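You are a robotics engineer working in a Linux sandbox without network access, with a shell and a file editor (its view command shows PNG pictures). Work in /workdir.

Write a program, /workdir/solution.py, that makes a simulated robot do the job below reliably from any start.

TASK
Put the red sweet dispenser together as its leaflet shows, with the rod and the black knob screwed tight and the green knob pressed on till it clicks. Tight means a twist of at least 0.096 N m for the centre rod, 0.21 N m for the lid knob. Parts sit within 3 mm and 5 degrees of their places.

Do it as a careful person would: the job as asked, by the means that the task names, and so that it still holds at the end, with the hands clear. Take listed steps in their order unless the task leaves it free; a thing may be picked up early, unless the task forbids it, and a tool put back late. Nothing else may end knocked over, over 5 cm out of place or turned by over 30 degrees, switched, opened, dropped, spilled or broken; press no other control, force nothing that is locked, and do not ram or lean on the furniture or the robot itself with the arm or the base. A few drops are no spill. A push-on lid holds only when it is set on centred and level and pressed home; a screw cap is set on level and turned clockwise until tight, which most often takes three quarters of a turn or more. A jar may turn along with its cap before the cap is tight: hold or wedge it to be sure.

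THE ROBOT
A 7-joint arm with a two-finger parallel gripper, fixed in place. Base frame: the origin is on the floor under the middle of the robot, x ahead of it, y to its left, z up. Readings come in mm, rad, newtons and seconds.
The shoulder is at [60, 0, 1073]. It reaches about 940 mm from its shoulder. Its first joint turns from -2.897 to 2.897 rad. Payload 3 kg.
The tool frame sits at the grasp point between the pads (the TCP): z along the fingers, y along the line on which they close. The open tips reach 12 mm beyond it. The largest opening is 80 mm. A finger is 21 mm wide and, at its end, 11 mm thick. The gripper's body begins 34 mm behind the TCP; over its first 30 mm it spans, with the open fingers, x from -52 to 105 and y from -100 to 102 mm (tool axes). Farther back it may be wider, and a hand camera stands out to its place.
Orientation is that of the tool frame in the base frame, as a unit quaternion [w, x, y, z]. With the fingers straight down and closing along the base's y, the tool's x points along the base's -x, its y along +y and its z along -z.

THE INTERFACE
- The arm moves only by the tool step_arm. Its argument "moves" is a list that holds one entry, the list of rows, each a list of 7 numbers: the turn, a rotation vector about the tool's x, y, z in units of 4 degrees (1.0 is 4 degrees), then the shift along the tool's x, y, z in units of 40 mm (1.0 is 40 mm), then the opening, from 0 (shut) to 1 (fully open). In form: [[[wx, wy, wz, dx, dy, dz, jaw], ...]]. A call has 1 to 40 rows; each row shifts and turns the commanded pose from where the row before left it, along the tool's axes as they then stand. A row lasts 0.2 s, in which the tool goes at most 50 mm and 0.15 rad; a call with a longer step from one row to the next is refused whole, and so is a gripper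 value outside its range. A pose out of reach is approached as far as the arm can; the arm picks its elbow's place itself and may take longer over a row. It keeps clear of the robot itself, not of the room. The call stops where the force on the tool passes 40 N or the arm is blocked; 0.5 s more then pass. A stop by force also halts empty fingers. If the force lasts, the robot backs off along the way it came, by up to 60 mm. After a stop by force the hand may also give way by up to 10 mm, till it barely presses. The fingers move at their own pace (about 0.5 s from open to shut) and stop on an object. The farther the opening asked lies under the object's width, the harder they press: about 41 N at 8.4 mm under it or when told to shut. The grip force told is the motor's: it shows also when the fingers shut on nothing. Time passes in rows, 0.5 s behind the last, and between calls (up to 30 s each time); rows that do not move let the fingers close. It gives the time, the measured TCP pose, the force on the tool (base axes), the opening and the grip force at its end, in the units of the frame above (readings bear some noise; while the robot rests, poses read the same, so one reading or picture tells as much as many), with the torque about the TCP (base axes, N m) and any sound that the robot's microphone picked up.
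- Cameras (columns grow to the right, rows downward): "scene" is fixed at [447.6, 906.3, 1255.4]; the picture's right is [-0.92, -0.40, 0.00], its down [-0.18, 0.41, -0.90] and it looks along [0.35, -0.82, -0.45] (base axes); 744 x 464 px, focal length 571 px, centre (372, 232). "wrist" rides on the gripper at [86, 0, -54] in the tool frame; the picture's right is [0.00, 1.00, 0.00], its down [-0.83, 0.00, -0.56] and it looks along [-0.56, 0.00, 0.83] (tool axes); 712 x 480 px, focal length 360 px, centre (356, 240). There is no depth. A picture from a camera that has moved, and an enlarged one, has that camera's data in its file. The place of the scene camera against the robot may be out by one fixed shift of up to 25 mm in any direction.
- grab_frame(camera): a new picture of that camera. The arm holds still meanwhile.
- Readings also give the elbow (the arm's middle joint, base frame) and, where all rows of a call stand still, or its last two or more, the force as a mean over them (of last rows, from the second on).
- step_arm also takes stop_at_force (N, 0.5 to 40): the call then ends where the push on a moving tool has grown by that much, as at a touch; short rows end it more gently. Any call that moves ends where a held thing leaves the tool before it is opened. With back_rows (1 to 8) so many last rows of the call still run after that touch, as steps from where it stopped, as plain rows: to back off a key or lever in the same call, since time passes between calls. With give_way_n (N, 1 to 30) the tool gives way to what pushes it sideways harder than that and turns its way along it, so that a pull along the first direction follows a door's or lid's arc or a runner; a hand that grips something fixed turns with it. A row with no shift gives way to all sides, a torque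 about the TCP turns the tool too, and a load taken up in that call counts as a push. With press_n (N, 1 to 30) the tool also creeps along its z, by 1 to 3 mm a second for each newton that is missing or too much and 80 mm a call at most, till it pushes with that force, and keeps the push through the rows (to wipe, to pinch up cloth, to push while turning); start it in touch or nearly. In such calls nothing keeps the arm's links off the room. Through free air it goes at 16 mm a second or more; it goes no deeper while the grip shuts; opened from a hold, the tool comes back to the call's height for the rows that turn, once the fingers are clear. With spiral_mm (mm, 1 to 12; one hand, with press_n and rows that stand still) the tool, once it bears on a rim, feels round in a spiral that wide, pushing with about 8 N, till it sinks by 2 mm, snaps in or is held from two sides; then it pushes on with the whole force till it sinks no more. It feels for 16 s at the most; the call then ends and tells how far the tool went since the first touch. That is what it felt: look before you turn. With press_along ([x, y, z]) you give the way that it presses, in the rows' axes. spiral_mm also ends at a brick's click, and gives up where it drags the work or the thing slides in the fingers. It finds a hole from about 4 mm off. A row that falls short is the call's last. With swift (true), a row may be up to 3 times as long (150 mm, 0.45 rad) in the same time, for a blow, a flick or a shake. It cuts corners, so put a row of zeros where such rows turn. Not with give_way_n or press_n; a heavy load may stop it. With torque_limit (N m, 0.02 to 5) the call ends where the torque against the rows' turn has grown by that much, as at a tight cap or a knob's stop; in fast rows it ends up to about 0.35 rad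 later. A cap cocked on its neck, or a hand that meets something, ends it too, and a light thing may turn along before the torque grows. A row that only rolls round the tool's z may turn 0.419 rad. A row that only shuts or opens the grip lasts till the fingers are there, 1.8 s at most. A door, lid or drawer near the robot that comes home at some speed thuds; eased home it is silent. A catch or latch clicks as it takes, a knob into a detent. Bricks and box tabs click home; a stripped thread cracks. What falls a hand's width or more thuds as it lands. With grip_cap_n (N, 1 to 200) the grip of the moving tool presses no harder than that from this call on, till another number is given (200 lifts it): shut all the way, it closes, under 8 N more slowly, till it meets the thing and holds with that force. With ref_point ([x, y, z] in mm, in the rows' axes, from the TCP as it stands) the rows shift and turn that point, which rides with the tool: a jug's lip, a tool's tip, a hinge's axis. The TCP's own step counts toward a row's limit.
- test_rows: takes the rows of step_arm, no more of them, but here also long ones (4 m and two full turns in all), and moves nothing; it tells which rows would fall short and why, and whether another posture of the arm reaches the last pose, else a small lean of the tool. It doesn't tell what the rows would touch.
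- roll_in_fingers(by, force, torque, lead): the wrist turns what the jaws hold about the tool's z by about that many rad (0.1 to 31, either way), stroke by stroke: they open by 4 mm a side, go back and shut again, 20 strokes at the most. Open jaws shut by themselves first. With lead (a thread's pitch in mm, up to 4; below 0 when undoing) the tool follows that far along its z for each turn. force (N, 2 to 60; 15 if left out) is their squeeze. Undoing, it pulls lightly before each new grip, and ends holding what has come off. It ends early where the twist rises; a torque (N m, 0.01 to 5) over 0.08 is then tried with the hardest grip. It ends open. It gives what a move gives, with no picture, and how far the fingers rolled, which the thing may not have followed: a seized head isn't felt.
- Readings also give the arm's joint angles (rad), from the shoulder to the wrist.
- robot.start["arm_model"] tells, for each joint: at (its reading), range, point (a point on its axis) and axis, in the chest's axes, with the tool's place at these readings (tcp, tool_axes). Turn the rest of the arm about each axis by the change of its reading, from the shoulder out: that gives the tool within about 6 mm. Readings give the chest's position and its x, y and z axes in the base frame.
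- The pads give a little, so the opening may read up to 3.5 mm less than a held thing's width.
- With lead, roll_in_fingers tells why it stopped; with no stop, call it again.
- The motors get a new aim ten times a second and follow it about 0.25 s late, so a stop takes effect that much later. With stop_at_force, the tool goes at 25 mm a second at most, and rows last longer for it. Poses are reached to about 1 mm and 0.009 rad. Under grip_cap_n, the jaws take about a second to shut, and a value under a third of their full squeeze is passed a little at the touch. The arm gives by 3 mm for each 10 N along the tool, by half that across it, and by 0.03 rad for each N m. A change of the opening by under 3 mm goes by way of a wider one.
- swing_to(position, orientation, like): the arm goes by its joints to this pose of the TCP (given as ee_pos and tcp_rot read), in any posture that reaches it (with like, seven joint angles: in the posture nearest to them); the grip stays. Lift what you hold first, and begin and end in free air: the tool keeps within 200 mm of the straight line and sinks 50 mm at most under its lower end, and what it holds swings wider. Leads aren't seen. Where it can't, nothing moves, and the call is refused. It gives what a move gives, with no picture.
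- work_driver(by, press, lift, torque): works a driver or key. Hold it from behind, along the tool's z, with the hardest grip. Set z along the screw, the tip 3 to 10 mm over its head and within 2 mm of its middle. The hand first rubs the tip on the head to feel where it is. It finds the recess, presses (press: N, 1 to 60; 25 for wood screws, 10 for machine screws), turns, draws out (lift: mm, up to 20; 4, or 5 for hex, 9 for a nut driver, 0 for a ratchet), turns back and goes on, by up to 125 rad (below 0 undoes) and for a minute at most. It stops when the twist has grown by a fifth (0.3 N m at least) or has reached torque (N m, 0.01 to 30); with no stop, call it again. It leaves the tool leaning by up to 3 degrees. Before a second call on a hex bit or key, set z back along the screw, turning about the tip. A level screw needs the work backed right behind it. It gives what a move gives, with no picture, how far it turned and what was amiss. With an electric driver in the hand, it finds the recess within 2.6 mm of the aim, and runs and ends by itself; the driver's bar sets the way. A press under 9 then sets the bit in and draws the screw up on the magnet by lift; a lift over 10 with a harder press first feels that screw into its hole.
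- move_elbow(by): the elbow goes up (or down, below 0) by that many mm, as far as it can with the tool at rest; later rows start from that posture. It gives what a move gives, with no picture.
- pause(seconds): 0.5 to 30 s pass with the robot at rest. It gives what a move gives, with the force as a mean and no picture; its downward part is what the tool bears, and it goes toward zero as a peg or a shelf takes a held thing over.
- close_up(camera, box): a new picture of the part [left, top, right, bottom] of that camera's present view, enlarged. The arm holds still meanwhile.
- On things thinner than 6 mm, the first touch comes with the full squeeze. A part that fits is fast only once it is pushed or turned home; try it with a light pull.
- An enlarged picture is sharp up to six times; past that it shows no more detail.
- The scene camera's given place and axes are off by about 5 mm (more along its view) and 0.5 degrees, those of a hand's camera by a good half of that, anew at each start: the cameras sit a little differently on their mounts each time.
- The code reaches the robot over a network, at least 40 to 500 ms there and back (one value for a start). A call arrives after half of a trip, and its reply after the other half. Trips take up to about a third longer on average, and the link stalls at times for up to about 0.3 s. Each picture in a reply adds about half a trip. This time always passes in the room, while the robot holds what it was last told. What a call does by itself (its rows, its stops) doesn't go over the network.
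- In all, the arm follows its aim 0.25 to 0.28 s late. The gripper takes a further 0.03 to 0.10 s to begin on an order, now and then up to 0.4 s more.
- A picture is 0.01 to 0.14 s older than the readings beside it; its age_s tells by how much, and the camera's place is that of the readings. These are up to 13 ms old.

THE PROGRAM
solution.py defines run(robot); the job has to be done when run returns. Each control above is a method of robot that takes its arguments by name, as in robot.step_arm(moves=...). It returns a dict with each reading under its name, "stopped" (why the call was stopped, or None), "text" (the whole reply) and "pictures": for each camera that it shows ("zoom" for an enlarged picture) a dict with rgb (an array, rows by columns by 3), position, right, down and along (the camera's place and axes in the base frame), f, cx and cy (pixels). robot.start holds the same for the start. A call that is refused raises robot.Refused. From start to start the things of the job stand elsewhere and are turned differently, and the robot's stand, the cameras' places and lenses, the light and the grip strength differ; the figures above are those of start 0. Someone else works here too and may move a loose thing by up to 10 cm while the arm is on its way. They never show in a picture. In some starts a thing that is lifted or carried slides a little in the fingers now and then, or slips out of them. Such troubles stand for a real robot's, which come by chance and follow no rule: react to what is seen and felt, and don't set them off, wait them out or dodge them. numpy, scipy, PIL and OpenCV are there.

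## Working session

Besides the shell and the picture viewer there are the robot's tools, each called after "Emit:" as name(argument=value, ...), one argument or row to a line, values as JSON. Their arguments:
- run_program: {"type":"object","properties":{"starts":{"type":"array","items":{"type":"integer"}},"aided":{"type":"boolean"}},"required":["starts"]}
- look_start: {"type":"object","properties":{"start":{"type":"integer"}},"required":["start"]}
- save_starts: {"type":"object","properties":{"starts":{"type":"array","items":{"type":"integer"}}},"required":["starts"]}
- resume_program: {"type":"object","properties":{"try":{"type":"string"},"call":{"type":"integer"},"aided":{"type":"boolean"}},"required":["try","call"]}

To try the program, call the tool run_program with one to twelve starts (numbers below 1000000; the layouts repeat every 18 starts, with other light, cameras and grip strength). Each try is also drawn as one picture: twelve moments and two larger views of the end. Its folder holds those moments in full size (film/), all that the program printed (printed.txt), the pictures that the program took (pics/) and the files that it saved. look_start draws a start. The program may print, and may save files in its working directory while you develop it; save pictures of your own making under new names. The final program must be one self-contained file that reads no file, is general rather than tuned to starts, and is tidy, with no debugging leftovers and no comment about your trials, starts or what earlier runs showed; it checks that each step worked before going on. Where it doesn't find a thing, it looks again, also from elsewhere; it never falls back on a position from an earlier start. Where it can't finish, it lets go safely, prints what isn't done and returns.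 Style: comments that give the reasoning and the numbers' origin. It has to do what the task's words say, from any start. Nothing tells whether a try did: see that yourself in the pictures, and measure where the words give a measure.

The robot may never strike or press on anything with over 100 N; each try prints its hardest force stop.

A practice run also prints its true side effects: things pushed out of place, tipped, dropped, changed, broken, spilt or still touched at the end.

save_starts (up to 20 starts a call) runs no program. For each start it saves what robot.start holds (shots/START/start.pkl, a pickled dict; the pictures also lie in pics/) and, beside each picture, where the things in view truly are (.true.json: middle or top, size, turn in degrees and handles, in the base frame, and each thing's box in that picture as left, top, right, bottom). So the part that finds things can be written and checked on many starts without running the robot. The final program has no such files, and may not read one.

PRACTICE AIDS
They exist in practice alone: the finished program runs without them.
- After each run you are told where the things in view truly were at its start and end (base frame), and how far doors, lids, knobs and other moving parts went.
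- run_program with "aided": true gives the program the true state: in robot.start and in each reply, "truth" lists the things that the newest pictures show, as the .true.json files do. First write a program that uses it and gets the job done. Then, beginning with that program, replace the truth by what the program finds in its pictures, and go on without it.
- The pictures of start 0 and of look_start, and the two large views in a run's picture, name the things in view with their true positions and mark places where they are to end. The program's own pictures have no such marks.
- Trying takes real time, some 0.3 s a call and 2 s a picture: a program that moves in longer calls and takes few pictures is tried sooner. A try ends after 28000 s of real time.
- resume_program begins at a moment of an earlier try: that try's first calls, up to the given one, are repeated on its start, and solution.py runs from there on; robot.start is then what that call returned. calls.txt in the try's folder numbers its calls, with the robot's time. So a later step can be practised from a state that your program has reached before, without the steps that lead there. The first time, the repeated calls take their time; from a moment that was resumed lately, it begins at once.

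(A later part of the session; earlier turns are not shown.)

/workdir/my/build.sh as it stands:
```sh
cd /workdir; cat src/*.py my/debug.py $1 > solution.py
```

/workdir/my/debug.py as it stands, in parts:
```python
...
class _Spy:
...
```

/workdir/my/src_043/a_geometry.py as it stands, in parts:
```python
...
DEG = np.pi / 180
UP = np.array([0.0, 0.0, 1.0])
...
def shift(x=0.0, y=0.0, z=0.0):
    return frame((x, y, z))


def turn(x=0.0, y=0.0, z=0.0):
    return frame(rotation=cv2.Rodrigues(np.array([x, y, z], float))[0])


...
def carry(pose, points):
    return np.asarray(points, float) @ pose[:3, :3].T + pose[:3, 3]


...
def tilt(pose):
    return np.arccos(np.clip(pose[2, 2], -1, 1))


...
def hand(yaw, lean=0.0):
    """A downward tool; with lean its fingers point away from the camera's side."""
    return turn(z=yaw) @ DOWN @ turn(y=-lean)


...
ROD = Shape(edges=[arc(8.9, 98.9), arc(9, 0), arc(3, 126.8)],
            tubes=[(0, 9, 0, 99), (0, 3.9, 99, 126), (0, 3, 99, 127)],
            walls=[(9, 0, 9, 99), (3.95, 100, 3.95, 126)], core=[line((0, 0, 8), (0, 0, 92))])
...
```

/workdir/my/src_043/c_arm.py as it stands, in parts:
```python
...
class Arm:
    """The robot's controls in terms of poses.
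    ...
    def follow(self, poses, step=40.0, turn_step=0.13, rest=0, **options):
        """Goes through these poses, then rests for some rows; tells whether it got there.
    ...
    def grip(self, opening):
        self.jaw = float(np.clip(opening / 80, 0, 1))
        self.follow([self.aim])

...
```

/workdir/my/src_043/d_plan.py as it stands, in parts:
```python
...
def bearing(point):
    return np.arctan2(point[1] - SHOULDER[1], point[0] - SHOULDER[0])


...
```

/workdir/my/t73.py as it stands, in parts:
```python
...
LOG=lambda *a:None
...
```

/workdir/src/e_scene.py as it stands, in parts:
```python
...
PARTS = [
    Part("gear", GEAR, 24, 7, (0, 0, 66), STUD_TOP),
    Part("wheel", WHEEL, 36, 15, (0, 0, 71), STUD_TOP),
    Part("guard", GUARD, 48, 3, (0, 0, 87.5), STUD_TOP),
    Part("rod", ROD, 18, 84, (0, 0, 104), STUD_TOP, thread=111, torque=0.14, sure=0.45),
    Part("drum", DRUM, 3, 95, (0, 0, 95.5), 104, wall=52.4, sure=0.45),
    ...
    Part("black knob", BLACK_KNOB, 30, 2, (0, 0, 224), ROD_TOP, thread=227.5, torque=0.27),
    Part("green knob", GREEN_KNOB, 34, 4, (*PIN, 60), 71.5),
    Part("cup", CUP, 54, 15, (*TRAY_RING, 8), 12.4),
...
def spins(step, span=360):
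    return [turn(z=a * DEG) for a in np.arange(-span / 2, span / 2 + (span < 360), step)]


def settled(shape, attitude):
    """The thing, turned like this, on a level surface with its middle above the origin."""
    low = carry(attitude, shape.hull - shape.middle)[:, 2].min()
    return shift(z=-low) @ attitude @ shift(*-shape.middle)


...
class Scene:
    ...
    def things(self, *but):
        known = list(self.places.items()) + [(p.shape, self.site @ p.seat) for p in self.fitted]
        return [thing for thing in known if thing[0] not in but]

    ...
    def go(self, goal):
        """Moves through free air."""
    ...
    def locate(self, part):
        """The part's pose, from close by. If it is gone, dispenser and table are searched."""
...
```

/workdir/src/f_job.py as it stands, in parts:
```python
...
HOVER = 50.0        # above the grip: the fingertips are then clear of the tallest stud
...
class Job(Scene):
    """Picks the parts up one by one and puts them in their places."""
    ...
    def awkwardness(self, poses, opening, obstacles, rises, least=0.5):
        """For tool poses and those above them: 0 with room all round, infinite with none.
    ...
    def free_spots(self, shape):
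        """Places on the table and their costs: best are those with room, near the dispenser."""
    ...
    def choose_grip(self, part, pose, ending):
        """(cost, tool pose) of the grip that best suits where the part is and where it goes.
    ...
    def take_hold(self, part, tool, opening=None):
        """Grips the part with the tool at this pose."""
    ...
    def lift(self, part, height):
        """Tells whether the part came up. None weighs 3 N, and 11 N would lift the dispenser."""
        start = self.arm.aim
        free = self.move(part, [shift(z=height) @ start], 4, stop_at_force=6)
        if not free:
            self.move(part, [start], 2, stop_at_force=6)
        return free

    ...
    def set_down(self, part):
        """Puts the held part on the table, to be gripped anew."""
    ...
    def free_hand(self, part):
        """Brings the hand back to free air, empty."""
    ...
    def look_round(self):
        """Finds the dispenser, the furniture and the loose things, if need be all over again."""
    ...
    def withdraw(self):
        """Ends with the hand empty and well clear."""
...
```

```bash
cd /workdir; pkill -f t73.py; cat > my/x_drag.py <<'EOF'


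def _practice(robot):
    J = Job(Arm(robot)); arm = J.arm; J.look_round(); P = {p.name: p for p in PARTS}
    def lay(part):
        pose = J.locate(part); shape = part.shape
        spots, sc = J.free_spots(shape)
        def ending(part, grip, least=0.5):
            atts = [s @ shift(z=2 + 8 * (shape is ROD)) @ settled(shape, turn(*a * grip[:3, 1])) for s in spins(30) for a in (1.5, -1.5)]
            stands = np.array([shift(*p) @ a for p in spots for a in atts])
            cost = np.repeat(sc, len(atts)) + J.awkwardness(stands @ grip, part.width + 8, J.things(shape), (0, HOVER), least)
            return cost.min(), stands[cost.argmin()]
        cost, tool = J.choose_grip(part, pose, ending)
        J.take_hold(part, tool); J.lift(part, 40); J.best_parking = ending
        try: J.set_down(part)
        finally: del J.best_parking
    def drag(part, along, lean, side, sign, force=4, dist=40, off=0):
        pose = J.locate(part); shape = part.shape
        lying = tilt(pose) > 1
        spot = carry(pose, (0, 0, along)) + UP * shape.hull[:, 0].max() * lying if lying else carry(pose, 2 * shape.middle)
        a = np.arctan2(pose[1, 2], pose[0, 2]) if lying else bearing(spot)
        way = sign * np.array([np.cos(a), np.sin(a), 0])
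        spot = spot + off * way
        tools = []
        for s in (side, side + 180):
            for l in (lean, -lean):
                h = hand(a + s * DEG, l * DEG)
                tools.append(shift(*spot) @ h @ shift(10.5 * np.sign(l), 0, -11.5))
        cost = J.awkwardness(tools, 0, J.things(shape), (0, HOVER)) + J.awkwardness([shift(*way * dist) @ t for t in tools], 0, J.things(shape), (0, HOVER))
        if not np.isfinite(cost.min()): return LOG("DRAG none", part.name, lean, side)
        tool = tools[cost.argmin()]
        J.go(shift(z=HOVER) @ tool); arm.grip(0)
        arm.follow([shift(z=6) @ tool], 4, stop_at_force=4); arm.follow([shift(z=-4) @ tool], 1, stop_at_force=2)
        z0 = arm.pose[2, 3] - tool[2, 3]
        arm.follow([shift(*way * dist) @ arm.aim], 3, press_n=force, press_along=(-arm.aim[2, :3]).tolist())
        f = arm.force.copy(); z1 = arm.pose[2, 3] - tool[2, 3]
        arm.follow([shift(z=HOVER) @ arm.aim], 5, stop_at_force=8)
        J.places[shape] = shift(*way * dist * 0.7) @ pose
        new = J.locate(part); d = carry(new, shape.middle) - carry(pose, shape.middle)
        LOG("DRAG", part.name, "lean", lean, "side", side, "off", off, "touch %.1f %.1f" % (z0, z1), "force", f, "went %.1f across %.1f" % (d @ way, np.cross(d, way)[2]), "tilt", round(tilt(new) / DEG), arm.reply["time"])
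    def tries(part, L):
        for a in L:
            try: drag(part, *a)
            except Setback as e: LOG("DRAG setback", e); J.free_hand(part)
    tries(P["green knob"], [(0, 0, 0, -1), (0, 40, 0, 1), (0, 40, 0, -1, 4, 40, 8), (0, 30, 90, 1, 2)])
    lay(P["rod"])
    tries(P["rod"], [(85, 0, 0, 1), (15, 40, 0, -1), (50, 0, 90, 1), (85, 30, 90, -1), (50, 30, 45, 1)])
    J.withdraw()
def run(robot):
    _practice(_Spy(robot))
EOF
sh my/build.sh my/x_drag.py; python3 -c "import solution"; rm -f log.txt snaps.pkl
```

```text
(no output)
```

Emit:
run_program(
  starts=[129],
  aided=true,
)

```text
start 129: the program ran to its end; ended at 271 s after 114 calls; force stops 0; side effects: none; picture: runs/044_start129/film.png
truly, at the start (base frame, mm): drive gear middle [314.0, -445.0, 750.0], turned 68.0 degrees; portion wheel middle [625.0, -34.0, 753.0], turned 7.0 degrees; guard plate middle [540.0, -131.0, 747.0], turned 138.0 degrees; dispenser drum middle [834.0, -241.0, 795.0], turned -126.0 degrees; dispenser lid middle [641.0, -220.0, 752.0], turned -46.0 degrees; catch cup middle [217.0, -507.0, 757.0], turned 70.0 degrees; centre rod middle [396.0, -644.0, 816.0], turned -134.0 degrees; lid knob middle [304.0, -576.0, 750.0], turned -160.0 degrees; turning knob middle [325.0, -704.0, 752.0], turned -88.0 degrees
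truly, at the end (base frame, mm): drive gear middle [314.0, -445.0, 750.0], turned 68.0 degrees; portion wheel middle [625.0, -34.0, 753.0], turned 7.0 degrees; guard plate middle [540.0, -131.0, 747.0], turned 138.0 degrees; dispenser drum middle [834.0, -241.0, 795.0], turned -126.0 degrees; dispenser lid middle [641.0, -220.0, 752.0], turned -46.0 degrees; catch cup middle [217.0, -507.0, 757.0], turned 70.0 degrees; centre rod middle [475.0, -784.0, 749.0], turned 49.0 degrees; lid knob middle [304.0, -576.0, 750.0], turned -160.0 degrees; turning knob middle [325.0, -704.0, 752.0], turned -88.0 degrees; dispenser base middle [477.0, -363.0, 795.0], turned -135.0 degrees
```

```bash
cd /workdir; grep -h DRAG $(ls -d runs/*_start129 | tail -1)/log.txt
```

```text
DRAG none green knob 0 0
DRAG none green knob 40 0
DRAG none green knob 40 0
DRAG none green knob 30 90
DRAG none rod 0 0
DRAG none rod 40 0
DRAG none rod 0 90
DRAG none rod 30 90
DRAG none rod 30 45
```

```bash
cd /workdir; ls my | head -150; wc -l src/*; diff -r src my/src_043 | head -300
```

```text
astdiff.py
basefit.py
brief.sh
build.sh
cals.pkl
debug.py
dev.py
e1.py
e2.py
e3.py
ed.py
err1.npy
final.py
final2.py
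final_037.py
fit0.py
geo.py
leaflets.pkl
lib0.py
m_scene0.png
m_scene1.png
m_wrist0.png
m_wrist1.png
mkresume.py
mont.py
moved_a.pkl
moved_b.pkl
noway.pkl
o1.txt
o2.txt
o60_new.txt
o60_old.txt
o62.txt
o65a.txt
o65b.txt
partfit.py
quiet.py
refine.py
src_017
src_019
src_024
src_025
src_030
src_031
src_032
src_036
src_037
src_043
strip.py
t1.png
t10.py
t11.py
t12.py
t13.py
t14.py
t15.py
t2.png
t20.py
t21.py
t22.py
t23.py
t24.py
t3.py
t30.py
t31.py
t32.py
t33.py
t34.py
t35.py
t36.py
t37.py
t38.py
t39.py
t4.py
t40.py
t41.py
t42.py
t43.py
t44.py
t45.py
t46.py
t47.py
t48.py
t49.py
t5.py
t50.py
t51.py
t52.py
t53.py
t54.py
t55.py
t56.py
t57.py
t58.py
t59.py
t6.py
t60.py
t61.py
t62.py
t63.py
t64.py
t65.py
t66.py
t67.py
t7.py
t70.py
t71.py
t72.py
t73.py
t8.py
t9.py
t_base.py
t_base2.py
t_parts.py
tidy1.py
tidy2.py
tile.py
x1.npy
x1.py
x2.py
x3.py
x4.py
x5.py
x_drag.py
x_drop.py
x_flip.py
x_look.py
x_over.py
x_resume.py
x_three.py
x_unwind.py
   288 src/a_geometry.py
   295 src/b_vision.py
   152 src/c_arm.py
   229 src/d_plan.py
   540 src/e_scene.py
   729 src/f_job.py
  2233 total
diff -r src/e_scene.py my/src_043/e_scene.py
137,141d136
<     def gap(self, points, *but):
<         """How far each point is from the nearest thing."""
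<         return np.min([shape.distance(carry(inverse(pose), points))
<                        for shape, pose in self.things(*but)], 0)
< 
363c358,360
<         gap = self.gap(carry(pose, shape.hull), shape).min()
---
>         hull = carry(pose, shape.hull)
>         gap = min(other.distance(carry(inverse(place), hull)).min()
>                   for other, place in self.things(shape))
diff -r src/f_job.py my/src_043/f_job.py
10,14d9
< def tip_depth(lean):
<     """How far below the TCP the fingertips end: they reach 11.5 mm beyond it and 10.5 mm aside."""
<     return 11.5 * np.cos(lean) + 10.5 * abs(np.sin(lean))
< 
< 
72c67,68
<         room = self.gap(spots + 5 * UP, TABLE, shape) - shape.radius
---
>         room = np.min([other.distance(carry(inverse(place), spots + 5 * UP))
>                        for other, place in self.things(TABLE, shape)], 0) - shape.radius
118c114,115
<         height = floor + 1.5 + tip_depth(lean)
---
>         # The fingertips reach 11.5 mm beyond the TCP and 10.5 mm to each side of it.
>         height = floor + 1.5 + 11.5 * np.cos(lean) + 10.5 * abs(np.sin(lean))
159c156
<         """(room, tool pose, opening) of the grip with most room on a part that is hemmed in.
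---
>         """(tool pose, opening) for a part that is hemmed in: a search for the grip with most room.
194,238c191,193
<         return room, tool, opening(x)
< 
<     def choose_push(self, part, pose):
<         """(tool pose, shift) of the push with shut fingers that gains the part most room, or None.
< 
<         It is pushed through its middle, and squarely if it lies, so that it goes about straight.
<         """
<         shape, others = part.shape, self.things(part.shape)
<         hull, middle = carry(pose, shape.hull), carry(pose, shape.middle)
<         floor = hull[:, 2].min()
<         if floor > self.site[2, 3] + BOARD_TOP + 3:     # from higher up it would fall
<             return None
<         best, best_gain = None, 0.0
<         for spin in spins(90 if 45 * DEG < tilt(pose) < 135 * DEG else 20):
<             course = turn(z=np.arctan2(pose[1, 2], pose[0, 2])) @ spin
<             way = course[:3, 0]
<             steps = np.arange(0, 101, 10)[:, None] * way
<             gaps = self.gap(hull + steps[:, None] + UP, TABLE, shape).min(1)
<             # What counts is the room at the height of the hand's body, up to half its length.
<             rooms = self.gap(middle + steps + 60 * UP, TABLE, shape).clip(max=110)
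<             if rooms.max() - rooms[0] < best_gain:
<                 continue
<             behind = shift(*middle[:2], floor + 2.5) @ course @ shift(((hull - middle) @ way).min())
<             sides = list(itertools.product(range(0, 360, 90), (0, -20, 20), range(-30, 61, 15),
<                                            (16, 24, 32)))
<             tools = np.array([behind @ shift(-back, 0, tip_depth(lean * DEG))
<                               @ hand((side + askew) * DEG, lean * DEG)
<                               for side, askew, lean, back in sides])
<             backs = np.array(sides)[:, 3]
<             cost = (self.awkwardness(tools, 0, self.things(), (0, 20, HOVER))
<                     + abs(np.array(sides)) @ (0, 0.05, 0.01, 0.03))
<             for step, gap, room in zip(steps, gaps, rooms):
<                 live = np.flatnonzero(np.isfinite(cost))
<                 if not len(live) or gap < min(gaps[0], 3) - 1.5 or self.inset(middle + step) < 50:
<                     break
<                 # The fingers stand about 12 mm behind the part once they touch it.
<                 moves = step + (backs[live, None] - 12) * way
<                 ends = [shift(*move) @ tool for move, tool in zip(moves, tools[live])]
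<                 cost[live] = np.maximum(cost[live], self.awkwardness(ends, 0, others, (0, HOVER)))
<                 k = cost[live].argmin()
<                 gain = room - rooms[0] - 3 * cost[live[k]]
<                 if gain > best_gain:
<                     best, best_gain = (tools[live[k]], moves[k]), gain
<         LOG("push", part.name, round(best_gain, 1), best and (polar(best[0]) / (DEG, 1, 1, DEG, DEG, DEG), best[1] @ self.site[:3, :3]))
<         return best
---
>         if room < -1:
>             raise Setback("no grip suits it")
>         return tool, opening(x)
596,609d550
<     def push_clear(self, part, tool, move):
<         """Pushes the part over the table; it takes 2 N at most, and the dispenser four times that."""
<         arm, shape = self.arm, part.shape
<         self.go(raised(tool, HOVER))
<         self.last_look(part)
<         arm.grip(0)
<         if arm.follow([raised(tool, 25), tool], 4, stop_at_force=4):
<             arm.follow([shift(*move) @ tool], 4, stop_at_force=4)
<             gone = (arm.pose - tool)[:3, 3] @ move / (move @ move)
<             self.places[shape] = shift(*gone * move) @ self.places[shape]
<             LOG("  pushed", gone, arm.force, arm.reply["stopped"])
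<             arm.follow([shift(*-3 * unit(move)) @ arm.aim], 4)
<         arm.follow([raised(arm.aim, HOVER)], 5, stop_at_force=8)
< 
618,624c559
<             room, tool, opening = self.cramped_grip(part, pose)
<             if room < 2 and (push := self.choose_push(part, pose)):
<                 self.push_clear(part, *push)
<                 raise Setback("it was hemmed in")
<             if room < -1:
<                 raise Setback("no grip suits it")
<             self.take_hold(part, tool, opening)
---
>             self.take_hold(part, *self.cramped_grip(part, pose))
```

```bash
cd /workdir; cat my/x_drag.py; cat my/build.sh; cat my/t73.py; cat my/t34.py | head -60
```

```text
def _practice(robot):
    J = Job(Arm(robot)); arm = J.arm; J.look_round(); P = {p.name: p for p in PARTS}
    def lay(part):
        pose = J.locate(part); shape = part.shape
        spots, sc = J.free_spots(shape)
        def ending(part, grip, least=0.5):
            atts = [s @ shift(z=2 + 8 * (shape is ROD)) @ settled(shape, turn(*a * grip[:3, 1])) for s in spins(30) for a in (1.5, -1.5)]
            stands = np.array([shift(*p) @ a for p in spots for a in atts])
            cost = np.repeat(sc, len(atts)) + J.awkwardness(stands @ grip, part.width + 8, J.things(shape), (0, HOVER), least)
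            return cost.min(), stands[cost.argmin()]
        cost, tool = J.choose_grip(part, pose, ending)
        J.take_hold(part, tool); J.lift(part, 40); J.best_parking = ending
        try: J.set_down(part)
        finally: del J.best_parking
    def drag(part, along, lean, side, sign, force=4, dist=40, off=0):
        pose = J.locate(part); shape = part.shape
        lying = tilt(pose) > 1
        spot = carry(pose, (0, 0, along)) + UP * shape.hull[:, 0].max() * lying if lying else carry(pose, 2 * shape.middle)
        a = np.arctan2(pose[1, 2], pose[0, 2]) if lying else bearing(spot)
        way = sign * np.array([np.cos(a), np.sin(a), 0])
        spot = spot + off * way
        tools = []
        for s in (side, side + 180):
            for l in (lean, -lean):
                h = hand(a + s * DEG, l * DEG)
                tools.append(shift(*spot) @ h @ shift(10.5 * np.sign(l), 0, -11.5))
        cost = J.awkwardness(tools, 0, J.things(shape), (0, HOVER)) + J.awkwardness([shift(*way * dist) @ t for t in tools], 0, J.things(shape), (0, HOVER))
        if not np.isfinite(cost.min()): return LOG("DRAG none", part.name, lean, side)
        tool = tools[cost.argmin()]
        J.go(shift(z=HOVER) @ tool); arm.grip(0)
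        arm.follow([shift(z=6) @ tool], 4, stop_at_force=4); arm.follow([shift(z=-4) @ tool], 1, stop_at_force=2)
        z0 = arm.pose[2, 3] - tool[2, 3]
        arm.follow([shift(*way * dist) @ arm.aim], 3, press_n=force, press_along=(-arm.aim[2, :3]).tolist())
        f = arm.force.copy(); z1 = arm.pose[2, 3] - tool[2, 3]
        arm.follow([shift(z=HOVER) @ arm.aim], 5, stop_at_force=8)
        J.places[shape] = shift(*way * dist * 0.7) @ pose
        new = J.locate(part); d = carry(new, shape.middle) - carry(pose, shape.middle)
        LOG("DRAG", part.name, "lean", lean, "side", side, "off", off, "touch %.1f %.1f" % (z0, z1), "force", f, "went %.1f across %.1f" % (d @ way, np.cross(d, way)[2]), "tilt", round(tilt(new) / DEG), arm.reply["time"])
    def tries(part, L):
        for a in L:
            try: drag(part, *a)
            except Setback as e: LOG("DRAG setback", e); J.free_hand(part)
    tries(P["green knob"], [(0, 0, 0, -1), (0, 40, 0, 1), (0, 40, 0, -1, 4, 40, 8), (0, 30, 90, 1, 2)])
    lay(P["rod"])
    tries(P["rod"], [(85, 0, 0, 1), (15, 40, 0, -1), (50, 0, 90, 1), (85, 30, 90, -1), (50, 30, 45, 1)])
    J.withdraw()
def run(robot):
    _practice(_Spy(robot))
cd /workdir; cat src/*.py my/debug.py $1 > solution.py
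# random rests of a part near the dispenser: grip, push or nothing?
exec(open('my/t34.py').read().split("if __name__=='__main__':\n  for i")[0])
LOG=lambda *a:None
name,seed,N=sys.argv[1],int(sys.argv[2]),int(sys.argv[3]); p=PART[name]; rng=np.random.default_rng(seed); import collections; T=collections.Counter(); keep=[]
for n in range(N):
    i=int(rng.integers(18)); J=world(i); J.fitted=PARTS[:PARTS.index(p)]
    for q in J.fitted: J.places.pop(q.shape,None)
    while True:
        R=rests(p.shape); xy=rng.uniform((-190,-220),(170,120))
        pose=J.site@shift(*xy)@turn(z=rng.uniform(0,7))@R[min(1,len(R)-1) if p.shape is ROD else rng.integers(min(2,len(R)))]
        hull=carry(pose,p.shape.hull)+UP*.5
        if J.gap(hull,TABLE,p.shape).min()>0 and J.inset(hull).min()>0 and BASE.distance(carry(inverse(J.site),hull)).min()<45: break
    J.places[p.shape]=pose; out=[]; t0=time.time(); first=pose
    for k in range(4):
        room,tool,op=J.cramped_grip(p,pose)
        if room>=2: out.append('grip'); break
        push=J.choose_push(p,pose)
        if not push: out.append('tight' if room>=-1 else 'NONE'); break
        out.append('push'); pose=J.places[p.shape]=shift(*push[1]-6*unit(push[1]))@pose
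    T[' '.join(out)]+=1; keep.append((i,first,out))
    if out[-1]!='grip': print(i,out,round(room,1),carry(inverse(J.site)@first,[(0,0,0),2*p.shape.middle])[:,:2].round().tolist(),round(tilt(first)/DEG),round(time.time()-t0),flush=True)
print(name,dict(T)); pickle.dump(keep,open('my/hem_%s_%d.pkl'%(name,seed),'wb'))
exec(open('my/dev.py').read())
import time
LOG=lambda *a: None
class A: pass
def world(i):
    t=truth(i); a=A(); a.width=80; a.jaw=1; J=Job(a); site=t['site']
    J.places={BASE:site,TABLE:site@shift(86,-18),SHELVING:site@shift(86,-18),LEAFLET:site@pickle.load(open("my/leaflets.pkl","rb"))[i]}
    for n,sh in TNAMES.items():
        if n in t: J.places[sh]=t[n]
    a.aim=a.pose=overview(bearing(site[:3,3])); return J
if __name__=='__main__':
  for i in map(int,sys.argv[1].split(',')):
    J=world(i); out=[]; t0=time.time()
    for k,p in enumerate(PARTS):
        if p.shape is ROD: out.append('shut:%s'%[q.name for q in PARTS[k+1:] if J.shut_in(q)])
        if p.shape in J.places:
            pose=J.places[p.shape]; c,tool=J.choose_grip(p,pose,J.best_seating)
            if tool is None:
                c,tool=J.choose_grip(p,pose,J.best_parking); out.append('%s PARK %.1f'%(p.name[:3],c))
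            else:
                g=inverse(pose)@tool; c2,seat,st=J.best_seating(p,g)
                w=route(J.arm.aim,raised(tool,HOVER),hand_points(80),J.things())
                J.load=(p.shape,inverse(g)); del J.places[p.shape]; J.arm.width=p.width; J.arm.jaw=0
                hv=shift(*(-6 if p.shape is CUP else 0)*J.site[:3,0]+(p.entry-p.seat[2,3]+10)*UP)@seat@g
                w2=route(shift(z=40)@tool,hv,J.bulk(),J.things()); J.load=None; J.arm.width=80; J.arm.jaw=1; J.arm.aim=raised(seat@g,HOVER)
                out.append('%s %.1f/%d%s%s%s'%(p.name[:3],c,round(polar(tool)[4]/DEG),' y%d r%.0f'%(polar(hv)[3]/DEG,clearance([seat@g],hand_points(p.width+8)[:len(HAND)],J.things())[0]) if k>6 else '',' NOWAY1'*(w is None),' NOWAY2'*(w2 is None)))
            J.places.pop(p.shape,None)
        else: out.append(p.name[:3]+' ?')
        J.fitted.append(p)
    print(i,'; '.join(out),round(time.time()-t0))
```

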